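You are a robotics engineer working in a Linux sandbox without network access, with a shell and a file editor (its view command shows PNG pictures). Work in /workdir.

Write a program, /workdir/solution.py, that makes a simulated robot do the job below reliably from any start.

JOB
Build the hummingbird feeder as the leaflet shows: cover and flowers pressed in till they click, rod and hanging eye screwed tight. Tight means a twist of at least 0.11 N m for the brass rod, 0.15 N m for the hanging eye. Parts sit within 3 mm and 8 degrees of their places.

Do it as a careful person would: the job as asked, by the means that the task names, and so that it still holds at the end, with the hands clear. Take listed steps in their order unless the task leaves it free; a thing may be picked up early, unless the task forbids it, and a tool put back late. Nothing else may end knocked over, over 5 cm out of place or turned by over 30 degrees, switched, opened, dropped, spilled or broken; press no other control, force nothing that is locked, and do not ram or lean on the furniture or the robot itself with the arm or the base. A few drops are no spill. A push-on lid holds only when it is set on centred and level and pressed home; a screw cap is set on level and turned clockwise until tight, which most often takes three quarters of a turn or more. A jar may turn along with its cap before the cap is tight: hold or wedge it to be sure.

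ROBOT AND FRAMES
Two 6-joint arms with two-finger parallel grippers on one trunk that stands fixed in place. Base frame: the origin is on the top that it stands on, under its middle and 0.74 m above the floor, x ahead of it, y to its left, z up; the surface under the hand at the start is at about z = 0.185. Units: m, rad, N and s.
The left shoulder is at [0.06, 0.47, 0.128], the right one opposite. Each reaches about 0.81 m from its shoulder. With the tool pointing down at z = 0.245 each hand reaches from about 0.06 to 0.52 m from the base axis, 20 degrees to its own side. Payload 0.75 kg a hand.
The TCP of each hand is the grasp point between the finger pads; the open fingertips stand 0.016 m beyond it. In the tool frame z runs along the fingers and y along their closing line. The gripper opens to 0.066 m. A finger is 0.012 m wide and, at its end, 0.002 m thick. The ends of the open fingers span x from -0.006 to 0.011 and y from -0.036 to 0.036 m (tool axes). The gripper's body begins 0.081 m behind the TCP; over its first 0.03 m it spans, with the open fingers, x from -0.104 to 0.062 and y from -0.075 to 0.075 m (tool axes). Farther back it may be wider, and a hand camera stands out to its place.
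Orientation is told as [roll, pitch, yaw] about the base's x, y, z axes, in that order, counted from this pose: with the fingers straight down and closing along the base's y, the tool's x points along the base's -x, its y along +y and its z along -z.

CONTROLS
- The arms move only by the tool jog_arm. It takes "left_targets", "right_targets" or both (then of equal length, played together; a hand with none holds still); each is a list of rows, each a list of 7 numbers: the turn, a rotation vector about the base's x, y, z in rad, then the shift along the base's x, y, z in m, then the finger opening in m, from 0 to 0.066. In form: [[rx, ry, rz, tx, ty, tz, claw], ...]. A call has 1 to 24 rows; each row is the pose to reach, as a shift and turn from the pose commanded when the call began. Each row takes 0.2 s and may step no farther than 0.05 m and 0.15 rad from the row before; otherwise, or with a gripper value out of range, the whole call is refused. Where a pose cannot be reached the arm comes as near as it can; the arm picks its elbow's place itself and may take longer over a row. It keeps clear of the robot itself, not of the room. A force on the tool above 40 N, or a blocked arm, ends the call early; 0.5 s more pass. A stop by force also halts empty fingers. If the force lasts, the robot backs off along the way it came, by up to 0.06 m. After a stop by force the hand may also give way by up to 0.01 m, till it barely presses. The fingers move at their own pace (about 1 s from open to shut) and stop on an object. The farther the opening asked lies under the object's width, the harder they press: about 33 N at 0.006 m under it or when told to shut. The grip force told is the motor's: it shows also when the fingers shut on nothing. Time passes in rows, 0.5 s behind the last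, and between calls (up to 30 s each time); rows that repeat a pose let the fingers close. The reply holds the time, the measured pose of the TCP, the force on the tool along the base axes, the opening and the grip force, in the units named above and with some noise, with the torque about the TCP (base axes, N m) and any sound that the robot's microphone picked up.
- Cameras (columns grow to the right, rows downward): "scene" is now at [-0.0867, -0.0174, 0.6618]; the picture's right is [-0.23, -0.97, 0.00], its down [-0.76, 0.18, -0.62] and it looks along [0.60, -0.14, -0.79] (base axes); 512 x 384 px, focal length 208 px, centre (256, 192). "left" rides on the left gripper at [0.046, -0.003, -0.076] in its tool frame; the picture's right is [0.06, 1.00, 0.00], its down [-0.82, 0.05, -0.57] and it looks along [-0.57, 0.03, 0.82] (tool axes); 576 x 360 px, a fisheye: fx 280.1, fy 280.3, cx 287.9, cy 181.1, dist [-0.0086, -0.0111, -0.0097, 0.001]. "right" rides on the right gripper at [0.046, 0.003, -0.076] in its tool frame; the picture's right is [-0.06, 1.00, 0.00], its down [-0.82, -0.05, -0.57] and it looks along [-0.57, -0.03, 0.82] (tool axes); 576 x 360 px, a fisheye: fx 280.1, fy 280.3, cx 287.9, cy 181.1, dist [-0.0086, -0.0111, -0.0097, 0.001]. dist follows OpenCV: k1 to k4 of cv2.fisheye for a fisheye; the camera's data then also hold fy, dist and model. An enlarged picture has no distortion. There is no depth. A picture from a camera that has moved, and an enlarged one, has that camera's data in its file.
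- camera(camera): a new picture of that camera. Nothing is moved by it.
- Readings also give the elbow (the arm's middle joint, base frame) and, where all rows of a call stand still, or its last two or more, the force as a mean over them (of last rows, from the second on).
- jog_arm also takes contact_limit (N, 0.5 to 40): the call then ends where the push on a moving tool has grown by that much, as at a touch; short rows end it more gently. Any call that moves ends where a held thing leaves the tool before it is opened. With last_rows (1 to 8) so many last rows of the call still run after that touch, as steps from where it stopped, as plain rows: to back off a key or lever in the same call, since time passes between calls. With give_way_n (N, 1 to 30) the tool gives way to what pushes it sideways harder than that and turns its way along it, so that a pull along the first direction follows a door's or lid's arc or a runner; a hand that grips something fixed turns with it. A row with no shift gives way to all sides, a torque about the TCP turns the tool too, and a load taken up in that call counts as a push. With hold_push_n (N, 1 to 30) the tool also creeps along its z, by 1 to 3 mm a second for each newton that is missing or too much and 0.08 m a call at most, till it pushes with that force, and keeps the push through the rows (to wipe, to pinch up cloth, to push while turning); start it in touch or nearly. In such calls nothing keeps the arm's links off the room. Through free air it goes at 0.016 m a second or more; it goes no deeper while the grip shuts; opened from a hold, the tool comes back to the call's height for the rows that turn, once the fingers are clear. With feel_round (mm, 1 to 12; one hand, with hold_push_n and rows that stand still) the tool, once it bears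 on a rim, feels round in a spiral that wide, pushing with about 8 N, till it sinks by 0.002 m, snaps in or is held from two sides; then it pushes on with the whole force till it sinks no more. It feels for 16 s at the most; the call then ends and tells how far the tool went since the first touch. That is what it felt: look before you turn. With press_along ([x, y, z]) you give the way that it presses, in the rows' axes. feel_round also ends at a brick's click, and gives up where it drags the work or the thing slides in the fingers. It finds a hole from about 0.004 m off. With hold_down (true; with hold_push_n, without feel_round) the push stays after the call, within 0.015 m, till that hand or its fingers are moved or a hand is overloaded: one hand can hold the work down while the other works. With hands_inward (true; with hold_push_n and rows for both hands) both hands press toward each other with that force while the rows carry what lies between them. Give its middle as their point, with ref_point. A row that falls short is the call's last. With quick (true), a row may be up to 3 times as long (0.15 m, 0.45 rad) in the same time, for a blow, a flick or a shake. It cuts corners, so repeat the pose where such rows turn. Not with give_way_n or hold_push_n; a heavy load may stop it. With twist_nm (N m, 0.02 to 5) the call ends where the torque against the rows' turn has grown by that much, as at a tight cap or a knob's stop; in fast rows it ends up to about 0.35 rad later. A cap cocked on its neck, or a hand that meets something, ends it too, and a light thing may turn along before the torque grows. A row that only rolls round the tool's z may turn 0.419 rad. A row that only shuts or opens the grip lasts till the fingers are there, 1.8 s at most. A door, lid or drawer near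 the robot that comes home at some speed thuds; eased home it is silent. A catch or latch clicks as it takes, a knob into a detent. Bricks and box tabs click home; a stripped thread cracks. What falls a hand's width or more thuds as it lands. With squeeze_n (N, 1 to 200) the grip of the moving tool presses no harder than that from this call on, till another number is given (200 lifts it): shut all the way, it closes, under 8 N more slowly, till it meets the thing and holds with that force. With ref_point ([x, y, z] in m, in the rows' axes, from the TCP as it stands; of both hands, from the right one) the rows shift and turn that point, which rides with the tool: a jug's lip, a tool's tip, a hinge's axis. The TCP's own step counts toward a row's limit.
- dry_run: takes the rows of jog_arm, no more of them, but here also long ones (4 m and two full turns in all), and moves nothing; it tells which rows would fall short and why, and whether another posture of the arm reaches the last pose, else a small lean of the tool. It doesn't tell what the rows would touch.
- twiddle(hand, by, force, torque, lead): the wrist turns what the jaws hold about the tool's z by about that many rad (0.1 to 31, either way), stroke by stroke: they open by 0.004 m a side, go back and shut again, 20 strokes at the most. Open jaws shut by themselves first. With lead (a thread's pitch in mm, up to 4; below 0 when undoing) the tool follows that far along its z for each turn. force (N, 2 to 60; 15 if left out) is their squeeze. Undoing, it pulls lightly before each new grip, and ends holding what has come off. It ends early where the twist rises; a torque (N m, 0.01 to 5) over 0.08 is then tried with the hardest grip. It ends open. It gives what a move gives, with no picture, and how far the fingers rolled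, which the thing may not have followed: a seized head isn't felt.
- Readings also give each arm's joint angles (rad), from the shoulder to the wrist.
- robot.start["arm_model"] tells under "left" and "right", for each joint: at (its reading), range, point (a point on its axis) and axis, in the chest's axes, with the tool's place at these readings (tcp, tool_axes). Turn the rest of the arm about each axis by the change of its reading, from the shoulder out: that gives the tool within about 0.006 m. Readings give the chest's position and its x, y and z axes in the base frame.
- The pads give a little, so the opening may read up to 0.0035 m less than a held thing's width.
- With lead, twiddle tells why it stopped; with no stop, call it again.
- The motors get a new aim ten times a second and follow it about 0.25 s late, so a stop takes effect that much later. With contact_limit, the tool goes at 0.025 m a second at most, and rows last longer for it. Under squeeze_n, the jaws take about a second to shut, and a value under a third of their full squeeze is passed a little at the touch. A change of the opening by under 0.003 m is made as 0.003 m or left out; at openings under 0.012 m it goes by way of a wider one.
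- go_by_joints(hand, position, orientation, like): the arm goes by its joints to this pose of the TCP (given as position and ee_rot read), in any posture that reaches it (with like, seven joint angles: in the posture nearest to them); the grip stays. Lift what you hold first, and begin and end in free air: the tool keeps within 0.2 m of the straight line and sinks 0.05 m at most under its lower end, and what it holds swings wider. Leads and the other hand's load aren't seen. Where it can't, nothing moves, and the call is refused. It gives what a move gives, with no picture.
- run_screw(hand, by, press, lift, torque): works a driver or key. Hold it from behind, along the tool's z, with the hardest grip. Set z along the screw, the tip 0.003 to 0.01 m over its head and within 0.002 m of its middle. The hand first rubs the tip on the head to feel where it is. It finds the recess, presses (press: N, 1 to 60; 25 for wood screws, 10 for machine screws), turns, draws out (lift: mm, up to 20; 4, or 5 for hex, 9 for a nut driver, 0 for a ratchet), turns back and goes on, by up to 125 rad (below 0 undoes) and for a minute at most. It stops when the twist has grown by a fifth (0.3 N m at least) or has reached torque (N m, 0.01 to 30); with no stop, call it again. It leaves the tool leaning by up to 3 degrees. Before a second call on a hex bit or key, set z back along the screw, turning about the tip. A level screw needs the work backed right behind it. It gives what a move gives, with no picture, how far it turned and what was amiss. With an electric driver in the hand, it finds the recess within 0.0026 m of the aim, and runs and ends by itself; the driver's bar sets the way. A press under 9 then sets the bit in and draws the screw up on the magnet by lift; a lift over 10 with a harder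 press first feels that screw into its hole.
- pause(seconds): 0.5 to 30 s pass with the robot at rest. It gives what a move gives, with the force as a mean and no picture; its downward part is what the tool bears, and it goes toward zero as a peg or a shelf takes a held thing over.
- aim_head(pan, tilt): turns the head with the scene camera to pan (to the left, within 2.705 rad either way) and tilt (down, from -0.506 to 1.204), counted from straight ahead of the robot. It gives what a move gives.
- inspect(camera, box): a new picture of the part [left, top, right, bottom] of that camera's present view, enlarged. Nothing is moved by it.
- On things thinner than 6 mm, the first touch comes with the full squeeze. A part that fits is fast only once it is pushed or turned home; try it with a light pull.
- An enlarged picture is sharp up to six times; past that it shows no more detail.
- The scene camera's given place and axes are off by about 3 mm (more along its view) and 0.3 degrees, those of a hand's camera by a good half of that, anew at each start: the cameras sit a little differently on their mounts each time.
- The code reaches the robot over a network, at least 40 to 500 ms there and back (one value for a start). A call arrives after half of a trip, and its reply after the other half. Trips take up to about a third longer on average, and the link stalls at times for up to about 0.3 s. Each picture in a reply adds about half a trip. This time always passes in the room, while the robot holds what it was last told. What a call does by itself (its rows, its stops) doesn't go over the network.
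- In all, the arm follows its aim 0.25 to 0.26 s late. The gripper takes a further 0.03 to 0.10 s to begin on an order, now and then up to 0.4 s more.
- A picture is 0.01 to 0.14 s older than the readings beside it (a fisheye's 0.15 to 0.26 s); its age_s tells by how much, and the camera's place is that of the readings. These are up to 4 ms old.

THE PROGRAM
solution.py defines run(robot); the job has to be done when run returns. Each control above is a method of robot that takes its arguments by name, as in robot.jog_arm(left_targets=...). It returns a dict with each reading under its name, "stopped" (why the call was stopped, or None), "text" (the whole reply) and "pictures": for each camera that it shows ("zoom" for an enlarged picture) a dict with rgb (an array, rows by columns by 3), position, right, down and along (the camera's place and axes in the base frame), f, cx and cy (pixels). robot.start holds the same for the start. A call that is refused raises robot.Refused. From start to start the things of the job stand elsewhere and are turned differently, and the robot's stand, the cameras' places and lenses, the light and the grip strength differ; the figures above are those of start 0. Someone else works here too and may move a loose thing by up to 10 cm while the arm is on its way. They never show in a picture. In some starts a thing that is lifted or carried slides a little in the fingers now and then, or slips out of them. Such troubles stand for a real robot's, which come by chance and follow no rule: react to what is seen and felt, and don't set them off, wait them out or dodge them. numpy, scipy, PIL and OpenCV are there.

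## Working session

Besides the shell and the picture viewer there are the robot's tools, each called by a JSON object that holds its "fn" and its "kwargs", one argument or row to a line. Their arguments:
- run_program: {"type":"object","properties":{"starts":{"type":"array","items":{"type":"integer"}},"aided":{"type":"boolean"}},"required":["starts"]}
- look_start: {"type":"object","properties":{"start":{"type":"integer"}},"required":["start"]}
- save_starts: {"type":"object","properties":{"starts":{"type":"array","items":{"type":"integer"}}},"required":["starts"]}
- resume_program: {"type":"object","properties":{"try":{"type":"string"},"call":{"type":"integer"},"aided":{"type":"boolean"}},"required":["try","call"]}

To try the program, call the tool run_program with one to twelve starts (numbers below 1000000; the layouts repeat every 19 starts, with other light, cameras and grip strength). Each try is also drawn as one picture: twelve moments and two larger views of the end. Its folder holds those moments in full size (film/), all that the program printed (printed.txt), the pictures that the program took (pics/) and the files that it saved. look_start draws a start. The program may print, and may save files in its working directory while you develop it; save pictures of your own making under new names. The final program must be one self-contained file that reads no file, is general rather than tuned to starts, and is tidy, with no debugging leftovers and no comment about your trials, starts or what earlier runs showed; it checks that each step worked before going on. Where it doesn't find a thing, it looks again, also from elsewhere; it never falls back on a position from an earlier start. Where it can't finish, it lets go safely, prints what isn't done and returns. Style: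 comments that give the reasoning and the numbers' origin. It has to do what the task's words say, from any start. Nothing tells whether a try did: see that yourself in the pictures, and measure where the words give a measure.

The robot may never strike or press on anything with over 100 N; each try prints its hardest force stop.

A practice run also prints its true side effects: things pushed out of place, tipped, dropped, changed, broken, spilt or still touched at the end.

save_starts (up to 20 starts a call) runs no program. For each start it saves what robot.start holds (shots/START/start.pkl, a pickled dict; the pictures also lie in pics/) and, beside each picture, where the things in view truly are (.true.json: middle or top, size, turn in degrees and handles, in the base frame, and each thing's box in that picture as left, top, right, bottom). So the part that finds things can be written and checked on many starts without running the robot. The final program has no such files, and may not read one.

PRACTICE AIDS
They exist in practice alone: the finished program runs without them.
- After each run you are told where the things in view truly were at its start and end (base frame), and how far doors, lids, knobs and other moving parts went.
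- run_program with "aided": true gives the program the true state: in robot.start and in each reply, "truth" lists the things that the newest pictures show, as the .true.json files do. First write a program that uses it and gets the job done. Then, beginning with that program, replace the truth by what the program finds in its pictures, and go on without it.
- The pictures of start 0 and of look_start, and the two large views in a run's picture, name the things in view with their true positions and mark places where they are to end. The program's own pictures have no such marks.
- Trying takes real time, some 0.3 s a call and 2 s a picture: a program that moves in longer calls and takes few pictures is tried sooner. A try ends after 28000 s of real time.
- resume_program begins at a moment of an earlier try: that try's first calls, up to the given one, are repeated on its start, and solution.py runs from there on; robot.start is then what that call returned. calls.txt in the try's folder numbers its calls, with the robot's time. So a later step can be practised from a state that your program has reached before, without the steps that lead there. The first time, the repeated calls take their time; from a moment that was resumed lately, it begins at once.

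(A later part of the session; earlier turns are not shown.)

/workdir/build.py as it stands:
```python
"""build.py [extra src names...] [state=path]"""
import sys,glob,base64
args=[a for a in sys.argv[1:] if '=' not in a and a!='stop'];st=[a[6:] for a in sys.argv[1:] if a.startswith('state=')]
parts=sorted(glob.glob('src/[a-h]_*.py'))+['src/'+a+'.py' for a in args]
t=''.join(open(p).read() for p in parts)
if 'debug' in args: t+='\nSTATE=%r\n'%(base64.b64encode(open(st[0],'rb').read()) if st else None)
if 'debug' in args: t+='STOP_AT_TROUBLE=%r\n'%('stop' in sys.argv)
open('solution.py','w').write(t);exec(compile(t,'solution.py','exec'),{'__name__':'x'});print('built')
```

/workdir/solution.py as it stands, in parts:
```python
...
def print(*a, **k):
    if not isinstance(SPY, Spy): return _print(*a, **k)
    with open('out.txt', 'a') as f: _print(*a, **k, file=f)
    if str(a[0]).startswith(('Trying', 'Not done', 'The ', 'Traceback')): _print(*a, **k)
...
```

{"fn": "resume_program", "kwargs": {
  "try": "051_start147",
  "call": 502,
  "aided": true
}}

```text
start 147: the program ran to its end; ended at 1062 s after 152 calls; force stops 0; side effects: none; picture: runs/053_start147/film.png
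truly, at the start (base frame, m): nectar basin middle [0.518, -0.029, 0.033], turned -31.0 degrees; perch ring middle [0.435, -0.292, 0.02], turned 93.0 degrees; ant moat cup middle [0.596, -0.223, 0.018], turned 93.0 degrees; feeder cover middle [0.42, 0.258, 0.02], turned 90.0 degrees; flower port middle [0.58, 0.198, 0.019], turned 90.0 degrees; flower port middle [0.58, 0.258, 0.019], turned 90.0 degrees; flower port middle [0.523, 0.33, 0.017], turned -87.0 degrees; brass rod middle [0.604, -0.294, 0.057], turned 93.0 degrees; breakfast plate middle [0.255, -0.78, 0.196], turned 180.0 degrees; feeder leaflet middle [0.178, 0.063, 0.133], turned 88.0 degrees; blender speed dial middle [0.102, -0.8, 0.27], turned to 0.0 degrees (shut 0.0, open 120.0); berry bowl middle [0.295, -0.985, 0.208], turned 180.0 degrees; flower tray middle [0.46, 0.258, 0.009], turned 90.0 degrees; blender middle [0.01, -0.8, 0.26], turned 90.0 degrees
truly, at the end (base frame, m): nectar basin middle [0.447, -0.292, 0.038], turned -94.0 degrees; perch ring middle [0.447, -0.293, 0.026], turned 33.0 degrees; ant moat cup middle [0.447, -0.292, 0.146], turned 60.0 degrees; feeder cover middle [0.447, -0.292, 0.048], turned 27.0 degrees; flower port middle [0.469, -0.335, 0.049], turned -13.0 degrees; flower port middle [0.474, -0.252, 0.049], turned -42.0 degrees; flower port middle [0.4, -0.29, 0.049], turned -114.0 degrees; brass rod middle [0.447, -0.292, 0.115], turned 71.0 degrees; hanging eye middle [0.447, -0.292, 0.183], turned -20.0 degrees; breakfast plate middle [0.255, -0.78, 0.196], turned 180.0 degrees; perch tray middle [0.487, -0.29, 0.007], turned 93.0 degrees; flower tray middle [0.46, 0.258, 0.009], turned 90.0 degrees
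truly, parts that move: blender speed dial turns from 0 (shut) to 120 (open) degrees: 0 at the start, 0 to 0 on the way, 0 at the end
Trying to screw the eye tight: the eye has rolled out of the fingers (test).
Trying to screw the eye tight: the eye has rolled out of the fingers (test).
Trying to screw the eye tight: the eye has rolled out of the fingers (test).
The feeder is built.
```

```bash
cd /workdir && cat runs/053_start147/out.txt | grep -v " aim r" | cut -c1-210
```

```text
## 11 screw the eye tight call 502 t 793.5
 [505] sight_of cover by right m0.74 s0.87 at [ 435.8 -289.9   36.9] moved [7.  2.5 0.5] [-0.1 -0.3 -0.3]
   514 roll r tilt1 [ 433.5 -283.9  189.2] [-0.7  0.6] F [-4.  2. 11.] Tz 0.07 roll 1.591 w 20.2 | 434 -288 64 y102.0 t0 | 434 -288 162 y114.0 t0 | 434 -288 33 y58.0 t0
 [518] sight_of cover by right m0.76 s0.83 at [ 434.7 -291.6   36.9] moved [-1.2 -1.7 -0.1] [-0.2 -0.2 -0.9]
   523 roll r tilt1 [ 433.7 -285.   188.1] [-0.1  0.7] F [-2.  1.  6.] Tz 0.08 roll 1.593 w 20.5 | 435 -289 64 y102.0 t0 | 434 -289 162 y-67.0 t0 | 435 -288 34 y58.0 t0
Trying to screw the eye tight: the eye has rolled out of the fingers (test).
!! recover None call 523
## 11 screw the eye tight call 530 t 851.6
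 [533] sight_of hanging eye by right m0.55 s1.01 at [ 431.2 -293.1  163.3] moved [-3.4 -1.5 -1.9] [ 0.1  0.  33.5]
spin 163 -> 163 435 -289 161 y-67.0 t0
 [537] sight_of cover by right m0.80 s0.83 at [ 438.8 -290.4   36.9] moved [4.1 1.2 0.1] [-0.2 -0.3 -0.6]
   544 roll r tilt1 [ 436.2 -283.6  188.6] [0.4 1.1] F [ 5.  6. 14.] Tz 0.06 roll 1.593 w 20.2 | 437 -287 64 y98.0 t1 | 437 -288 161 y62.0 t1 | 437 -287 34 y54.0 t0
 [548] sight_of cover by right m0.76 s0.82 at [ 438.8 -290.3   36.7] moved [-0.   0.1 -0.2] [-0.3 -0.3 -3.1]
   556 roll r tilt1 [ 437.1 -282.9  185.2] [0.1 1.2] F [-3.  2. 10.] Tz 0.1 roll 1.591 w 20.5 | 438 -287 64 y98.0 t0 | 438 -288 160 y-116.0 t0 | 438 -287 33 y54.0 t0
Trying to screw the eye tight: the eye has rolled out of the fingers (test).
!! recover None call 556
## 11 screw the eye tight call 563 t 915.6
 [566] sight_of hanging eye by right m0.76 s1.00 at [ 434.4 -286.1  167.4] moved [-4.4  4.2  3.4] [ -0.1  -0.2 163.9]
spin 162 -> -116 438 -288 160 y-116.0 t0
 [570] sight_of cover by right m0.76 s0.83 at [ 436.3 -290.8   36.3] moved [-2.5 -0.5 -0.4] [-0.2 -0.2 -0.5]
   582 roll r tilt1 [ 437.1 -284.7  185.8] [-0.9  0.4] F [ 2.  5. 10.] Tz 0.03 roll 1.591 w 20.2 | 438 -289 64 y98.0 t0 | 438 -289 160 y111.0 t0 | 438 -289 33 y54.0 t0
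 [586] sight_of cover by right m0.77 s0.83 at [ 439.1 -291.9   36.9] moved [ 2.8 -1.1  0.5] [-0.2 -0.3 -0.1]
   597 roll r tilt1 [ 438.  -286.4  185.1] [-0.3  0.8] F [-2.  1.  6.] Tz 0.08 roll 1.594 w 20.9 | 438 -289 64 y97.0 t0 | 438 -289 159 y-69.0 t0 | 438 -289 33 y53.0 t0
 [601] sight_of cover by right m0.78 s0.82 at [ 439.2 -292.5   36.8] moved [ 0.1 -0.6 -0.1] [-0.1 -0.3 -0.2]
   610 roll r tilt0 [ 437.7 -287.1  184.6] [0.3 0.2] F [ 3.  4. 10.] Tz 0.06 roll 1.593 w 20.9 | 438 -289 64 y97.0 t0 | 438 -290 159 y112.0 t0 | 438 -289 33 y53.0 t0
 [614] sight_of cover by right m0.77 s0.83 at [ 439.  -292.8   36.9] moved [-0.3 -0.3  0.1] [-0.1 -0.3 -0. ]
   [618] jog_arm stopped in row 22 (right hand): the torque grew by the amount asked; the command 
   618 roll=stopped in r r tilt1 [ 436.5 -288.3  183.5] [-0.5  0.2] F [-4. -1. -2.] Tz -0.27 roll 0.458 w 20.5 | 439 -289 64 y97.0 t0 | 439 -289 159 y13.0 t0 | 439 -289 33 y53.0 t0
   [621] jog_arm stopped in row 3 (right hand): the torque grew by the amount asked; the commande 
   621 roll=stopped in r r tilt1 [ 435.9 -287.8  182.9] [-0.6  0.2] F [-2. -0.  2.] Tz -0.23 roll 0.549 w 20.5 | 439 -289 64 y98.0 t0 | 439 -289 159 y11.0 t0 | 439 -289 33 y53.0 t0
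Trying to screw the eye tight: the eye has rolled out of the fingers (test).
!! recover None call 621
## 11 screw the eye tight call 628 t 1023.0
 [631] sight_of hanging eye by right m0.72 s1.01 at [ 438.2 -293.1  165. ] moved [-0.8 -0.3  2.5] [-0.1 -0.4 53.3]
spin 42 -> 13 439 -289 159 y13.0 t0
 [635] sight_of cover by right m0.80 s0.82 at [ 435.8 -288.8   36.8] moved [-3.1  4.  -0.1] [ 0.  -0.2  0.6]
   [642] jog_arm stopped in row 3 (right hand): the torque grew by the amount asked; the commande 
   642 roll=stopped in r r tilt1 [ 434.1 -288.8  186. ] [-0.6  0.1] F [-3. -1.  2.] Tz -0.08 roll 0.269 w 18.7 | 439 -289 64 y98.0 t0 | 440 -289 159 y11.0 t0 | 439 -289 33 y54.0 t0
   644 roll r tilt1 [ 433.7 -287.8  185.9] [-0.5 -0.3] F [-4. -0.  3.] Tz 0.02 roll 0.707 w 0.4 | 448 -293 64 y71.0 t1 | 449 -294 160 y-20.0 t1 | 448 -293 34 y27.0 t1
== 11 at call 647
The feeder is built.
```

View /workdir/runs/053_start147/film.png

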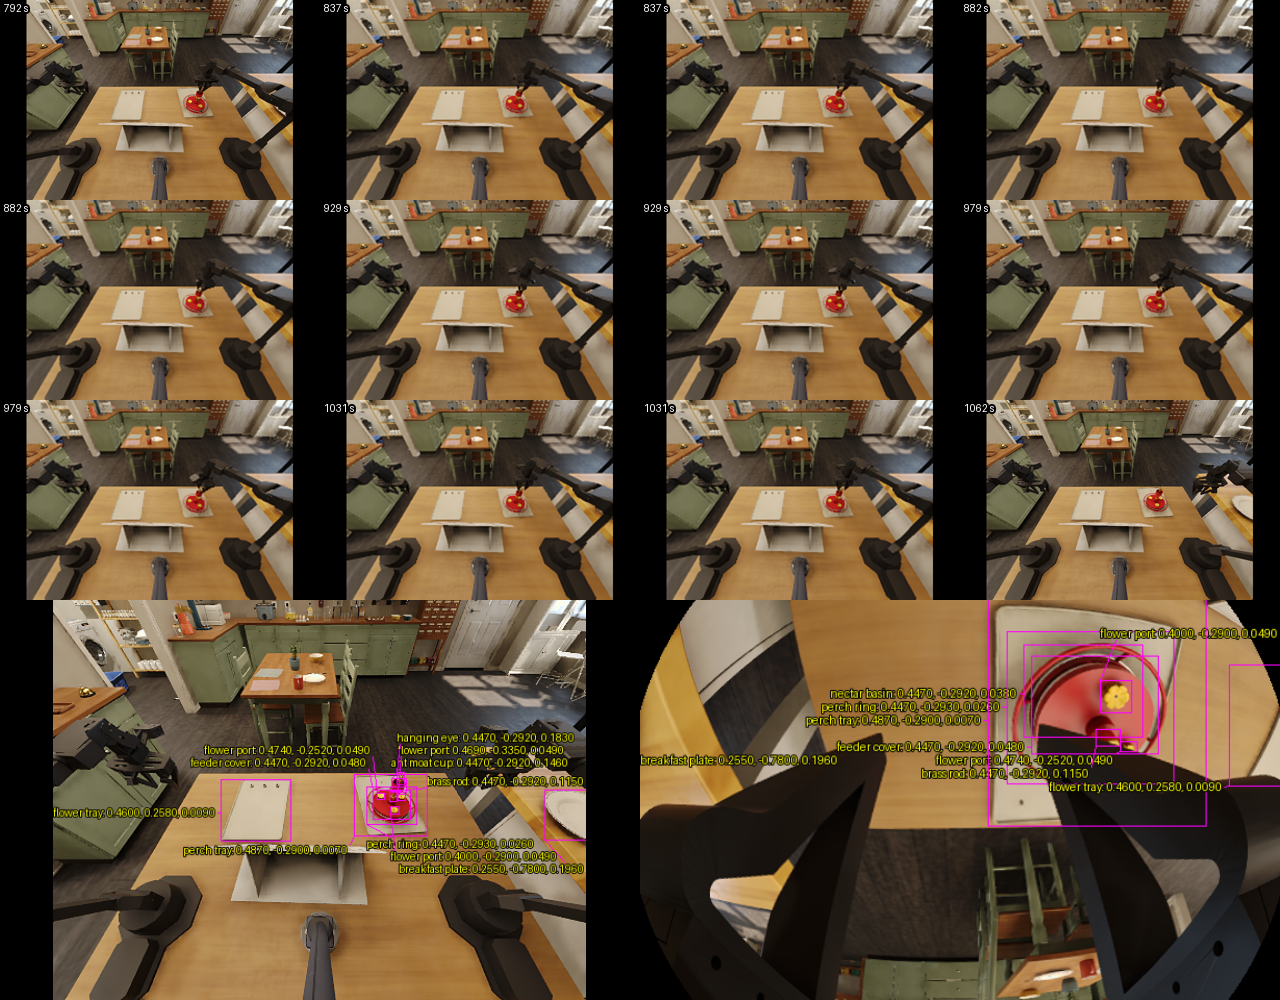

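```bash
cd /workdir && python3 build.py && rm -rf src_054 && cp -r src src_054 && cp solution.py tmp/solution_054.py && md5sum solution.py && wc -l solution.py && awk 'length>120' solution.py; python3 -m pyflakes solution.py 2>&1 | head; grep -n -i -E "open\(|pickle|truth|debug|imwrite|\bstart [0-9]|\brun [0-9]|trial" solution.py; python3 -c "print([(n,n%19) for n in range(190,216)])"
```

```text
built
a96bc472e565fd5387203b1940481f6a  solution.py
1741 solution.py
python3.13: No module named pyflakes
[(190, 0), (191, 1), (192, 2), (193, 3), (194, 4), (195, 5), (196, 6), (197, 7), (198, 8), (199, 9), (200, 10), (201, 11), (202, 12), (203, 13), (204, 14), (205, 15), (206, 16), (207, 17), (208, 18), (209, 0), (210, 1), (211, 2), (212, 3), (213, 4), (214, 5), (215, 6)]
```

{"fn": "run_program", "kwargs": {
  "starts": [190,191,192,193,195,197,198,200,201,203,204,208],
  "aided": false
}}

```text
start 190: the program ran to its end; ended at 1071 s after 596 calls; force stops 0; side effects: none; picture: runs/054_start190/film.png
truly, at the start (base frame, m): nectar basin middle [0.46, -0.089, 0.033], turned -67.0 degrees; perch ring middle [0.421, -0.327, 0.02], turned 91.0 degrees; ant moat cup middle [0.585, -0.264, 0.018], turned 91.0 degrees; feeder cover middle [0.431, 0.142, 0.02], turned 90.0 degrees; flower port middle [0.591, 0.084, 0.019], turned 90.0 degrees; flower port middle [0.591, 0.144, 0.019], turned 90.0 degrees; flower port middle [0.624, 0.245, 0.017], turned -80.0 degrees; brass rod middle [0.589, -0.336, 0.057], turned 91.0 degrees; hanging eye middle [0.59, -0.396, 0.029], turned 91.0 degrees; breakfast plate middle [0.255, -0.83, 0.196], turned 180.0 degrees; berry bowl middle [0.295, -1.035, 0.208], turned 180.0 degrees
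truly, at the end (base frame, m): nectar basin middle [0.414, -0.325, 0.038], turned -109.0 degrees; perch ring middle [0.414, -0.325, 0.026], turned 100.0 degrees; ant moat cup middle [0.415, -0.325, 0.146], turned 100.0 degrees; feeder cover middle [0.414, -0.325, 0.048], turned 49.0 degrees; flower port middle [0.45, -0.356, 0.049], turned 83.0 degrees; flower port middle [0.423, -0.278, 0.049], turned 63.0 degrees; flower port middle [0.369, -0.34, 0.049], turned -163.0 degrees; brass rod middle [0.414, -0.325, 0.115], turned 99.0 degrees; hanging eye middle [0.414, -0.325, 0.183], turned 4.0 degrees; perch tray middle [0.469, -0.327, 0.007], turned 91.0 degrees; flower tray middle [0.471, 0.143, 0.009], turned 90.0 degrees; feeder leaflet middle [0.18, -0.06, 0.133], turned 90.0 degrees
The feeder is built.

start 191: the program ran to its end; ended at 1153 s after 578 calls; force stops 0; side effects: none; picture: runs/054_start191/film.png
truly, at the start (base frame, m): nectar basin middle [0.478, 0.047, 0.033], turned 71.0 degrees; perch ring middle [0.408, -0.211, 0.02], turned 91.0 degrees; ant moat cup middle [0.573, -0.149, 0.018], turned 91.0 degrees; feeder cover middle [0.427, 0.292, 0.02], turned 86.0 degrees; flower port middle [0.582, 0.222, 0.019], turned 86.0 degrees; flower port middle [0.586, 0.282, 0.019], turned 86.0 degrees; flower port middle [0.493, 0.394, 0.017], turned -99.0 degrees; brass rod middle [0.577, -0.221, 0.057], turned 91.0 degrees; hanging eye middle [0.577, -0.281, 0.029], turned 91.0 degrees; feeder leaflet middle [0.18, 0.04, 0.133], turned 90.0 degrees; perch tray middle [0.458, -0.21, 0.007], turned 91.0 degrees; flower tray middle [0.466, 0.29, 0.009], turned 86.0 degrees
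truly, at the end (base frame, m): nectar basin middle [0.378, -0.214, 0.038], turned 12.0 degrees; perch ring middle [0.377, -0.214, 0.026], turned 37.0 degrees; ant moat cup middle [0.378, -0.214, 0.146], turned 92.0 degrees; feeder cover middle [0.378, -0.214, 0.048], turned 51.0 degrees; flower port middle [0.415, -0.245, 0.049], turned 11.0 degrees; flower port middle [0.385, -0.167, 0.049], turned -6.0 degrees; flower port middle [0.333, -0.232, 0.049], turned 150.0 degrees; brass rod middle [0.378, -0.214, 0.115], turned 73.0 degrees; hanging eye middle [0.378, -0.214, 0.183], turned 18.0 degrees; breakfast plate middle [0.255, -0.73, 0.196], turned 180.0 degrees; flower tray middle [0.466, 0.29, 0.009], turned 86.0 degrees; perch tray middle [0.455, -0.21, 0.007], turned 91.0 degrees
The feeder is built.

start 192: the program ran to its end; ended at 931 s after 570 calls; force stops 0; side effects: none; picture: runs/054_start192/film.png
truly, at the start (base frame, m): nectar basin middle [0.465, 0.037, 0.033], turned 128.0 degrees; perch ring middle [0.432, -0.251, 0.02], turned 91.0 degrees; ant moat cup middle [0.597, -0.189, 0.018], turned 91.0 degrees; feeder cover middle [0.436, 0.292, 0.02], turned 85.0 degrees; flower port middle [0.59, 0.219, 0.019], turned 85.0 degrees; flower port middle [0.595, 0.278, 0.019], turned 85.0 degrees; flower port middle [0.625, 0.351, 0.017], turned -21.0 degrees; brass rod middle [0.6, -0.261, 0.057], turned 91.0 degrees; feeder leaflet middle [0.183, 0.095, 0.133], turned 91.0 degrees; perch tray middle [0.482, -0.25, 0.007], turned 91.0 degrees; flower tray middle [0.475, 0.289, 0.009], turned 85.0 degrees
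truly, at the end (base frame, m): nectar basin middle [0.432, -0.25, 0.038], turned 76.0 degrees; perch ring middle [0.431, -0.25, 0.026], turned 43.0 degrees; ant moat cup middle [0.432, -0.249, 0.146], turned 90.0 degrees; feeder cover middle [0.432, -0.25, 0.048], turned 59.0 degrees; flower port middle [0.473, -0.274, 0.049], turned 19.0 degrees; flower port middle [0.433, -0.202, 0.049], turned 10.0 degrees; flower port middle [0.39, -0.273, 0.049], turned -151.0 degrees; brass rod middle [0.432, -0.25, 0.115], turned 109.0 degrees; hanging eye middle [0.432, -0.25, 0.183], turned 15.0 degrees; breakfast plate middle [0.255, -0.73, 0.196], turned 180.0 degrees; flower tray middle [0.475, 0.288, 0.009], turned 85.0 degrees; perch tray middle [0.482, -0.25, 0.007], turned 91.0 degrees; feeder leaflet middle [0.183, 0.095, 0.133], turned 91.0 degrees
The feeder is built.

start 193: the program ran to its end; ended at 1052 s after 539 calls; force stops 0; side effects: none; picture: runs/054_start193/film.png
truly, at the start (base frame, m): nectar basin middle [0.569, 0.005, 0.033], turned -111.0 degrees; perch ring middle [0.418, -0.283, 0.02], turned 88.0 degrees; ant moat cup middle [0.585, -0.229, 0.018], turned 88.0 degrees; feeder cover middle [0.451, 0.237, 0.02], turned 89.0 degrees; flower port middle [0.61, 0.176, 0.019], turned 89.0 degrees; flower port middle [0.611, 0.236, 0.019], turned 89.0 degrees; flower port middle [0.55, 0.406, 0.012], turned 123.0 degrees; brass rod middle [0.585, -0.301, 0.057], turned 88.0 degrees; feeder leaflet middle [0.181, 0.048, 0.133], turned 91.0 degrees; perch tray middle [0.468, -0.285, 0.007], turned 88.0 degrees; flower tray middle [0.491, 0.237, 0.009], turned 89.0 degrees
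truly, at the end (base frame, m): nectar basin middle [0.409, -0.281, 0.038], turned -164.0 degrees; perch ring middle [0.409, -0.28, 0.026], turned 64.0 degrees; ant moat cup middle [0.409, -0.28, 0.146], turned 84.0 degrees; feeder cover middle [0.409, -0.281, 0.048], turned 57.0 degrees; flower port middle [0.45, -0.307, 0.049], turned -31.0 degrees; flower port middle [0.412, -0.233, 0.049], turned -4.0 degrees; flower port middle [0.367, -0.302, 0.049], turned 27.0 degrees; brass rod middle [0.409, -0.281, 0.115], turned 95.0 degrees; hanging eye middle [0.409, -0.281, 0.183], turned 24.0 degrees; perch tray middle [0.466, -0.285, 0.007], turned 88.0 degrees; breakfast plate middle [0.255, -0.78, 0.196], turned 180.0 degrees; flower tray middle [0.491, 0.237, 0.009], turned 90.0 degrees
The feeder is built.

start 195: the program ran to its end; ended at 944 s after 565 calls; force stops 0; side effects: none; picture: runs/054_start195/film.png
truly, at the start (base frame, m): nectar basin middle [0.489, -0.014, 0.033], turned 44.0 degrees; perch ring middle [0.427, -0.27, 0.02], turned 86.0 degrees; ant moat cup middle [0.596, -0.222, 0.018], turned 86.0 degrees; feeder cover middle [0.425, 0.24, 0.02], turned 90.0 degrees; flower port middle [0.585, 0.181, 0.019], turned 90.0 degrees; flower port middle [0.585, 0.241, 0.019], turned 90.0 degrees; flower port middle [0.517, 0.389, 0.012], turned 97.0 degrees; brass rod middle [0.593, -0.294, 0.057], turned 86.0 degrees; hanging eye middle [0.589, -0.354, 0.029], turned 86.0 degrees; breakfast plate middle [0.255, -0.78, 0.196], turned 180.0 degrees; blender speed dial middle [0.102, -0.8, 0.27], turned to 0.0 degrees (shut 0.0, open 120.0); feeder leaflet middle [0.18, -0.01, 0.133], turned 90.0 degrees; flower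 tray middle [0.465, 0.24, 0.009], turned 90.0 degrees; blender middle [0.01, -0.8, 0.26], turned 90.0 degrees; berry bowl middle [0.295, -0.985, 0.208], turned 180.0 degrees
truly, at the end (base frame, m): nectar basin middle [0.421, -0.264, 0.038], turned 21.0 degrees; perch ring middle [0.42, -0.264, 0.026], turned 69.0 degrees; ant moat cup middle [0.421, -0.264, 0.146], turned 82.0 degrees; feeder cover middle [0.421, -0.264, 0.048], turned 55.0 degrees; flower port middle [0.461, -0.292, 0.049], turned 15.0 degrees; flower port middle [0.425, -0.216, 0.049], turned 5.0 degrees; flower port middle [0.378, -0.285, 0.049], turned -26.0 degrees; brass rod middle [0.421, -0.264, 0.115], turned 94.0 degrees; hanging eye middle [0.421, -0.264, 0.183], turned 12.0 degrees; breakfast plate middle [0.255, -0.78, 0.196], turned 180.0 degrees; perch tray middle [0.477, -0.273, 0.007], turned 86.0 degrees; flower tray middle [0.464, 0.241, 0.009], turned 90.0 degrees
truly, parts that move: blender speed dial turns from 0 (shut) to 120 (open) degrees: 0 at the start, 0 to 0 on the way, 0 at the end
The feeder is built.

start 197: the program ran to its end; ended at 701 s after 342 calls; force stops 0; side effects: none; picture: runs/054_start197/film.png
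truly, at the start (base frame, m): nectar basin middle [0.499, 0.063, 0.033], turned -95.0 degrees; perch ring middle [0.429, -0.225, 0.02], turned 88.0 degrees; ant moat cup middle [0.597, -0.172, 0.018], turned 88.0 degrees; feeder cover middle [0.445, 0.304, 0.02], turned 89.0 degrees; flower port middle [0.604, 0.243, 0.019], turned 89.0 degrees; flower port middle [0.605, 0.303, 0.019], turned 89.0 degrees; flower port middle [0.574, 0.394, 0.017], turned -104.0 degrees; brass rod middle [0.597, -0.244, 0.057], turned 88.0 degrees; hanging eye middle [0.595, -0.304, 0.029], turned 88.0 degrees; breakfast plate middle [0.255, -0.73, 0.196], turned -180.0 degrees; berry bowl middle [0.295, -0.935, 0.208], turned -180.0 degrees; flower tray middle [0.485, 0.304, 0.009], turned 89.0 degrees; feeder leaflet middle [0.18, 0.003, 0.133], turned 94.0 degrees
truly, at the end (base frame, m): nectar basin middle [0.446, 0.307, 0.038], turned -68.0 degrees; perch ring middle [0.446, 0.306, 0.026], turned 101.0 degrees; ant moat cup middle [0.597, -0.172, 0.018], turned 88.0 degrees; feeder cover middle [0.446, 0.307, 0.048], turned 130.0 degrees; flower port middle [0.483, 0.337, 0.049], turned 91.0 degrees; flower port middle [0.401, 0.323, 0.049], turned 69.0 degrees; flower port middle [0.562, 0.346, 0.017], turned 73.0 degrees; brass rod middle [0.597, -0.244, 0.057], turned 88.0 degrees; hanging eye middle [0.595, -0.304, 0.029], turned 88.0 degrees; breakfast plate middle [0.255, -0.73, 0.196], turned -180.0 degrees; flower tray middle [0.485, 0.304, 0.009], turned 89.0 degrees; perch tray middle [0.479, -0.227, 0.007], turned 88.0 degrees
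Trying to put on the perch ring: the left arm was stopped: stopped in row 5 (left hand): the held thing left the tool; the commanded pose is now the measured one.
Trying to press in a flower: the flower isn't where it should be.
Trying to press in a flower: the left hand has no way to hold the flower.
Trying to press in a flower: the left hand has no way to hold the flower.
Trying to press in a flower: the left hand has no way to hold the flower.
Trying to press in a flower: the left hand has no way to hold the flower.
Trying to press in a flower: the left hand has no way to hold the flower.
Trying to press in a flower: the left hand has no way to hold the flower.
Trying to press in a flower: the left hand has no way to hold the flower.
Not done: press in a flower; set the rod on; screw the rod tight; put on the moat cup; set the eye on; screw the eye tight.

start 198: the program ran to its end; ended at 977 s after 556 calls; force stops 0; side effects: none; picture: runs/054_start198/film.png
truly, at the start (base frame, m): nectar basin middle [0.498, -0.035, 0.033], turned -171.0 degrees; perch ring middle [0.42, -0.27, 0.02], turned 91.0 degrees; ant moat cup middle [0.583, -0.206, 0.018], turned 91.0 degrees; feeder cover middle [0.435, 0.245, 0.02], turned 90.0 degrees; flower port middle [0.595, 0.185, 0.019], turned 90.0 degrees; flower port middle [0.595, 0.245, 0.019], turned 90.0 degrees; flower port middle [0.524, 0.387, 0.012], turned -161.0 degrees; brass rod middle [0.588, -0.278, 0.057], turned 91.0 degrees; hanging eye middle [0.589, -0.338, 0.029], turned 91.0 degrees; feeder leaflet middle [0.179, -0.003, 0.133], turned 88.0 degrees; flower tray middle [0.475, 0.245, 0.009], turned 90.0 degrees; perch tray middle [0.47, -0.269, 0.007], turned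 91.0 degrees
truly, at the end (base frame, m): nectar basin middle [0.411, -0.273, 0.038], turned 168.0 degrees; perch ring middle [0.411, -0.273, 0.026], turned 86.0 degrees; ant moat cup middle [0.41, -0.273, 0.146], turned 90.0 degrees; feeder cover middle [0.411, -0.273, 0.048], turned 58.0 degrees; flower port middle [0.451, -0.299, 0.049], turned 28.0 degrees; flower port middle [0.412, -0.225, 0.049], turned -2.0 degrees; flower port middle [0.368, -0.296, 0.049], turned 89.0 degrees; brass rod middle [0.411, -0.273, 0.115], turned 100.0 degrees; hanging eye middle [0.411, -0.273, 0.183], turned 27.0 degrees; perch tray middle [0.468, -0.27, 0.007], turned 91.0 degrees; breakfast plate middle [0.255, -0.78, 0.196], turned 180.0 degrees; flower tray middle [0.475, 0.245, 0.009], turned 90.0 degrees
The feeder is built.

start 200: the program ran to its end; ended at 1138 s after 621 calls; force stops 0; side effects: none; picture: runs/054_start200/film.png
truly, at the start (base frame, m): nectar basin middle [0.466, 0.003, 0.033], turned -72.0 degrees; perch ring middle [0.421, -0.247, 0.02], turned 83.0 degrees; ant moat cup middle [0.593, -0.208, 0.018], turned 83.0 degrees; feeder cover middle [0.441, 0.305, 0.02], turned 90.0 degrees; flower port middle [0.601, 0.246, 0.019], turned 90.0 degrees; flower port middle [0.601, 0.306, 0.019], turned 90.0 degrees; flower port middle [0.62, 0.369, 0.017], turned 39.0 degrees; brass rod middle [0.586, -0.28, 0.057], turned 83.0 degrees; hanging eye middle [0.579, -0.339, 0.029], turned 83.0 degrees; feeder leaflet middle [0.179, 0.05, 0.133], turned 89.0 degrees; perch tray middle [0.471, -0.253, 0.007], turned 83.0 degrees
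truly, at the end (base frame, m): nectar basin middle [0.394, -0.214, 0.038], turned -134.0 degrees; perch ring middle [0.393, -0.213, 0.026], turned 12.0 degrees; ant moat cup middle [0.394, -0.213, 0.146], turned 87.0 degrees; feeder cover middle [0.394, -0.214, 0.048], turned 40.0 degrees; flower port middle [0.425, -0.251, 0.049], turned 0.0 degrees; flower port middle [0.411, -0.169, 0.049], turned -40.0 degrees; flower port middle [0.347, -0.222, 0.049], turned -111.0 degrees; brass rod middle [0.394, -0.214, 0.115], turned 82.0 degrees; hanging eye middle [0.394, -0.214, 0.183], turned 11.0 degrees; breakfast plate middle [0.255, -0.73, 0.196], turned 180.0 degrees; flower tray middle [0.481, 0.306, 0.009], turned 90.0 degrees; perch tray middle [0.469, -0.253, 0.007], turned 83.0 degrees
The feeder is built.

start 201: the program ran to its end; ended at 1049 s after 644 calls; force stops 0; side effects: none; picture: runs/054_start201/film.png
truly, at the start (base frame, m): nectar basin middle [0.572, -0.097, 0.033], turned -11.0 degrees; perch ring middle [0.421, -0.345, 0.02], turned 92.0 degrees; ant moat cup middle [0.584, -0.28, 0.018], turned 92.0 degrees; feeder cover middle [0.422, 0.202, 0.02], turned 88.0 degrees; flower port middle [0.58, 0.137, 0.019], turned 88.0 degrees; flower port middle [0.582, 0.197, 0.019], turned 88.0 degrees; flower port middle [0.577, 0.289, 0.017], turned -145.0 degrees; brass rod middle [0.589, -0.352, 0.057], turned 92.0 degrees; hanging eye middle [0.591, -0.412, 0.029], turned 92.0 degrees; feeder leaflet middle [0.178, 0.032, 0.133], turned 90.0 degrees; flower tray middle [0.462, 0.201, 0.009], turned 88.0 degrees; perch tray middle [0.471, -0.344, 0.007], turned 92.0 degrees
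truly, at the end (base frame, m): nectar basin middle [0.421, -0.343, 0.038], turned -47.0 degrees; perch ring middle [0.421, -0.344, 0.026], turned 97.0 degrees; ant moat cup middle [0.422, -0.343, 0.146], turned 100.0 degrees; feeder cover middle [0.421, -0.343, 0.048], turned 50.0 degrees; flower port middle [0.458, -0.374, 0.049], turned 80.0 degrees; flower port middle [0.43, -0.296, 0.049], turned -10.0 degrees; flower port middle [0.376, -0.36, 0.049], turned 89.0 degrees; brass rod middle [0.421, -0.343, 0.115], turned 91.0 degrees; hanging eye middle [0.421, -0.343, 0.183], turned 20.0 degrees; perch tray middle [0.472, -0.344, 0.007], turned 92.0 degrees; flower tray middle [0.463, 0.2, 0.009], turned 88.0 degrees
Trying to press in a flower: the flower didn't click.
The feeder is built.

start 203: the program ran to its end; ended at 1005 s after 591 calls; force stops 0; side effects: none; picture: runs/054_start203/film.png
truly, at the start (base frame, m): nectar basin middle [0.474, -0.035, 0.033], turned 106.0 degrees; perch ring middle [0.444, -0.293, 0.02], turned 92.0 degrees; ant moat cup middle [0.607, -0.229, 0.018], turned 92.0 degrees; feeder cover middle [0.431, 0.253, 0.02], turned 88.0 degrees; flower port middle [0.589, 0.188, 0.019], turned 88.0 degrees; flower port middle [0.591, 0.248, 0.019], turned 88.0 degrees; flower port middle [0.539, 0.339, 0.017], turned 107.0 degrees; brass rod middle [0.612, -0.3, 0.057], turned 92.0 degrees; hanging eye middle [0.614, -0.36, 0.029], turned 92.0 degrees; breakfast plate middle [0.255, -0.78, 0.196], turned 180.0 degrees; feeder leaflet middle [0.2, -0.105, 0.133], turned 89.0 degrees; blender middle [0.01, -0.8, 0.26], turned 90.0 degrees; flower tray middle [0.471, 0.251, 0.009], turned 88.0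 degrees; berry bowl middle [0.295, -0.985, 0.208], turned 180.0 degrees
truly, at the end (base frame, m): nectar basin middle [0.441, -0.292, 0.038], turned 73.0 degrees; perch ring middle [0.442, -0.293, 0.026], turned 70.0 degrees; ant moat cup middle [0.442, -0.292, 0.146], turned 88.0 degrees; feeder cover middle [0.441, -0.292, 0.048], turned 46.0 degrees; flower port middle [0.476, -0.326, 0.049], turned 17.0 degrees; flower port middle [0.453, -0.246, 0.049], turned -25.0 degrees; flower port middle [0.395, -0.306, 0.049], turned 24.0 degrees; brass rod middle [0.441, -0.292, 0.115], turned 97.0 degrees; hanging eye middle [0.441, -0.292, 0.183], turned 12.0 degrees; breakfast plate middle [0.255, -0.78, 0.196], turned 180.0 degrees; perch tray middle [0.494, -0.291, 0.007], turned 92.0 degrees; flower tray middle [0.471, 0.251, 0.009], turned 88.0 degrees; feeder leaflet middle [0.2, -0.105, 0.133], turned 89.0 degrees
The feeder is built.

start 204: the program ran to its end; ended at 1006 s after 659 calls; force stops 0; side effects: none; picture: runs/054_start204/film.png
truly, at the start (base frame, m): nectar basin middle [0.518, -0.029, 0.033], turned -31.0 degrees; perch ring middle [0.435, -0.292, 0.02], turned 93.0 degrees; ant moat cup middle [0.596, -0.223, 0.018], turned 93.0 degrees; feeder cover middle [0.42, 0.258, 0.02], turned 90.0 degrees; flower port middle [0.58, 0.198, 0.019], turned 90.0 degrees; flower port middle [0.58, 0.258, 0.019], turned 90.0 degrees; flower port middle [0.523, 0.33, 0.017], turned -87.0 degrees; brass rod middle [0.604, -0.294, 0.057], turned 93.0 degrees; hanging eye middle [0.607, -0.354, 0.029], turned 93.0 degrees; breakfast plate middle [0.255, -0.78, 0.196], turned 180.0 degrees; flower tray middle [0.46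, 0.258, 0.009], turned 90.0 degrees; feeder leaflet middle [0.178, 0.063, 0.133], turned 88.0 degrees; blender middle [0.01, -0.8, 0.26], turned 90.0 degrees; berry bowl middle [0.295, -0.985, 0.208], turned 180.0 degrees
truly, at the end (base frame, m): nectar basin middle [0.429, -0.286, 0.038], turned -51.0 degrees; perch ring middle [0.43, -0.287, 0.026], turned 81.0 degrees; ant moat cup middle [0.43, -0.286, 0.146], turned 91.0 degrees; feeder cover middle [0.429, -0.286, 0.048], turned 57.0 degrees; flower port middle [0.469, -0.313, 0.049], turned 28.0 degrees; flower port middle [0.432, -0.238, 0.049], turned -13.0 degrees; flower port middle [0.386, -0.308, 0.049], turned 147.0 degrees; brass rod middle [0.429, -0.286, 0.115], turned 93.0 degrees; hanging eye middle [0.429, -0.286, 0.183], turned 11.0 degrees; breakfast plate middle [0.255, -0.78, 0.196], turned 180.0 degrees; perch tray middle [0.485, -0.289, 0.007], turned 93.0 degrees; flower tray middle [0.46, 0.259, 0.009], turned 90.0 degrees
Trying to press on the cover: the basin has been moved.
The feeder is built.

start 208: the simulator could not run this start; take another
```

```bash
cd /workdir; cat pc.py; ls runs/054_start197/pics | tail -30; tail -75 runs/054_start197/calls.txt | cut -c1-120
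```

```text
"""pc.py run lo hi size: contact sheet of a run's own pictures"""
import glob,cv2,numpy as np,sys
run,lo,hi,S=glob.glob(f'runs/{sys.argv[1]}*')[0],int(sys.argv[2]),int(sys.argv[3]),int(sys.argv[4])
fs=[f for f in sorted(glob.glob(run+'/pics/*zoom.png')) if lo<=int(f.split('/')[-1].split('_')[0])<=hi]
ims=[]
for f in fs:
    im=cv2.resize(cv2.imread(f),(S,S),interpolation=cv2.INTER_AREA);cv2.putText(im,f.split('/')[-1].split('_')[0],(5,22),0,0.7,(255,255,255),2);ims.append(im)
n=min(len(ims),1800//S);ims+=[0*ims[0]]*(-len(ims)%n)
cv2.imwrite('tmp/a.png',np.vstack([np.hstack(ims[i:i+n]) for i in range(0,len(ims),n)]))
283_zoom.json
283_zoom.png
287_zoom.json
287_zoom.png
290_zoom.json
290_zoom.png
301_zoom.json
301_zoom.png
304_zoom.json
304_zoom.png
315_zoom.json
315_zoom.png
318_zoom.json
318_zoom.png
329_zoom.json
329_zoom.png
332_zoom.json
332_zoom.png
343_zoom.json
343_zoom.png
346_zoom.json
346_zoom.png
357_zoom.json
357_zoom.png
360_zoom.json
360_zoom.png
371_zoom.json
371_zoom.png
374_zoom.json
374_zoom.png
268 440.0 s jog_arm
269 440.9 s go_by_joints
270 441.0 s inspect
271 468.1 s jog_arm
272 469.9 s jog_arm
273 471.6 s jog_arm
274 474.4 s jog_arm
275 475.3 s go_by_joints
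276 476.7 s jog_arm
277 478.5 s jog_arm
278 480.8 s jog_arm
279 481.6 s go_by_joints
280 481.7 s inspect
281 486.8 s jog_arm
282 487.6 s go_by_joints
283 487.8 s inspect
284 515.6 s jog_arm
285 517.4 s jog_arm
286 519.0 s jog_arm
287 521.9 s jog_arm
288 522.7 s go_by_joints
289 524.1 s jog_arm
290 526.0 s jog_arm
291 529.2 s jog_arm
292 530.0 s go_by_joints
293 530.1 s inspect
294 533.2 s jog_arm
295 534.0 s go_by_joints
296 534.1 s inspect
297 560.5 s jog_arm
298 562.3 s jog_arm
299 563.9 s jog_arm
300 566.7 s jog_arm
301 567.6 s go_by_joints
302 569.0 s jog_arm
303 570.8 s jog_arm
304 572.9 s jog_arm
305 573.7 s go_by_joints
306 573.8 s inspect
307 576.8 s jog_arm
308 577.7 s go_by_joints
309 577.8 s inspect
310 604.2 s jog_arm
311 606.0 s jog_arm
312 607.7 s jog_arm
313 610.1 s jog_arm
314 611.0 s go_by_joints
315 612.4 s jog_arm
316 614.2 s jog_arm
317 616.2 s jog_arm
318 617.0 s go_by_joints
319 617.1 s inspect
320 620.3 s jog_arm
321 621.1 s go_by_joints
322 621.2 s inspect
323 647.5 s jog_arm
324 649.3 s jog_arm
325 651.0 s jog_arm
326 653.4 s jog_arm
327 654.2 s go_by_joints
328 655.6 s jog_arm
329 657.5 s jog_arm
330 660.0 s jog_arm
331 660.8 s go_by_joints
332 660.9 s inspect
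333 663.8 s jog_arm
334 664.6 s go_by_joints
335 664.8 s inspect
336 690.7 s jog_arm
337 692.5 s jog_arm
338 694.2 s jog_arm
339 697.2 s jog_arm
340 698.0 s go_by_joints
341 699.5 s jog_arm
342 701.3 s jog_arm
```

View /workdir/runs/054_start197/film.png

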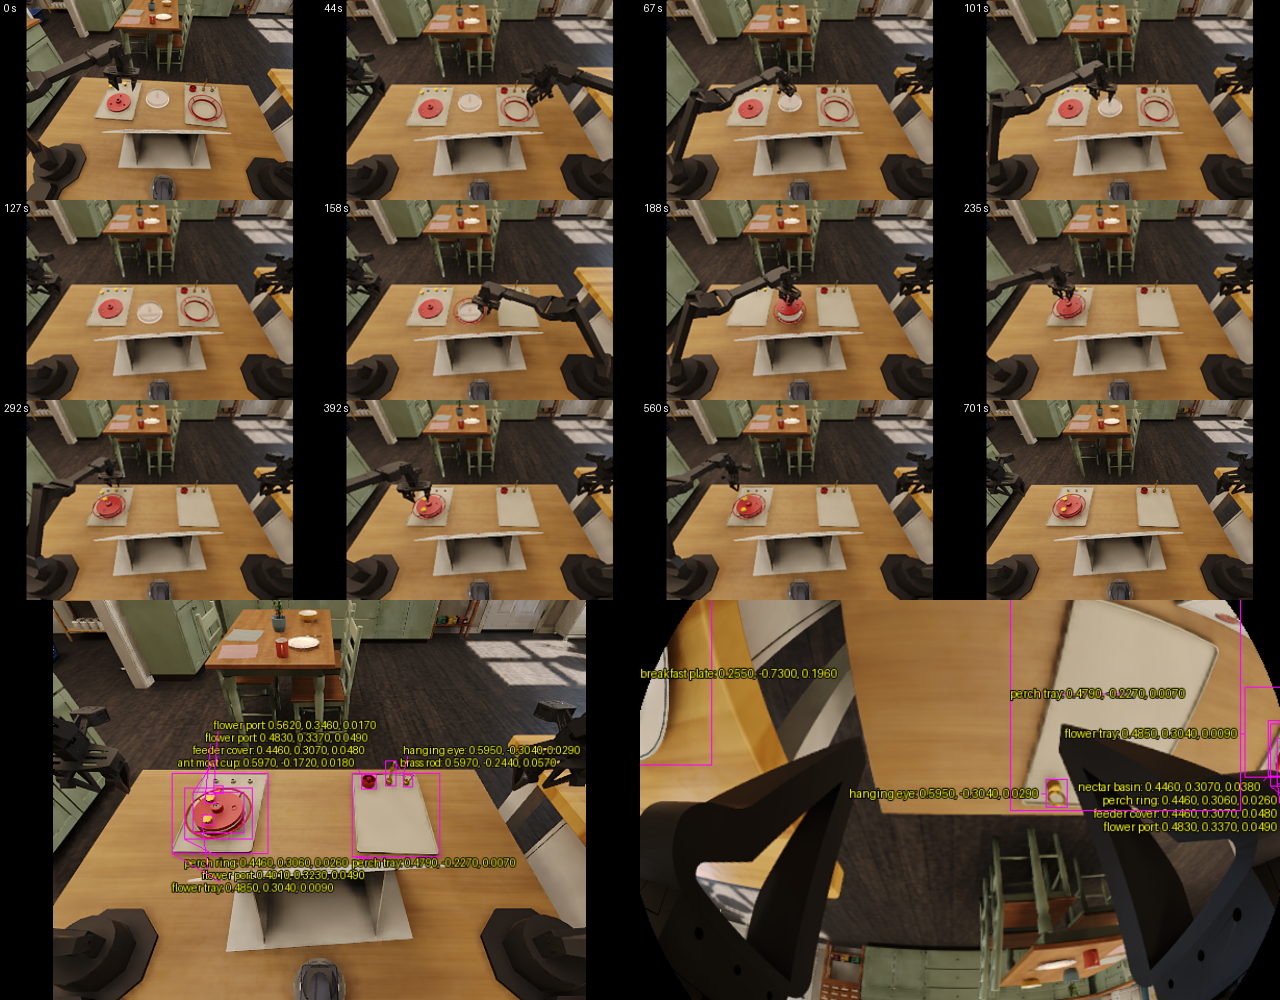

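```bash
cd /workdir && python3 pc.py 054_start197 240 320 360 && ls runs/054_start197/pics | sed -n '60,130p' | grep png | tr '\n' ' '
```

```text
111_zoom.png 115_zoom.png 121_zoom.png 122_zoom.png 123_zoom.png 126_zoom.png 129_zoom.png 137_zoom.png 141_zoom.png 142_zoom.png 151_zoom.png 163_zoom.png 166_zoom.png 173_zoom.png 176_zoom.png 182_zoom.png 185_zoom.png 188_zoom.png 191_zoom.png 201_zoom.png 204_zoom.png 209_zoom.png 226_zoom.png 229_zoom.png 235_zoom.png 238_zoom.png 242_zoom.png 262_zoom.png 265_zoom.png 274_zoom.png 275_zoom.png 276_zoom.png 279_zoom.png 282_zoom.png 283_zoom.png 287_zoom.png 
```

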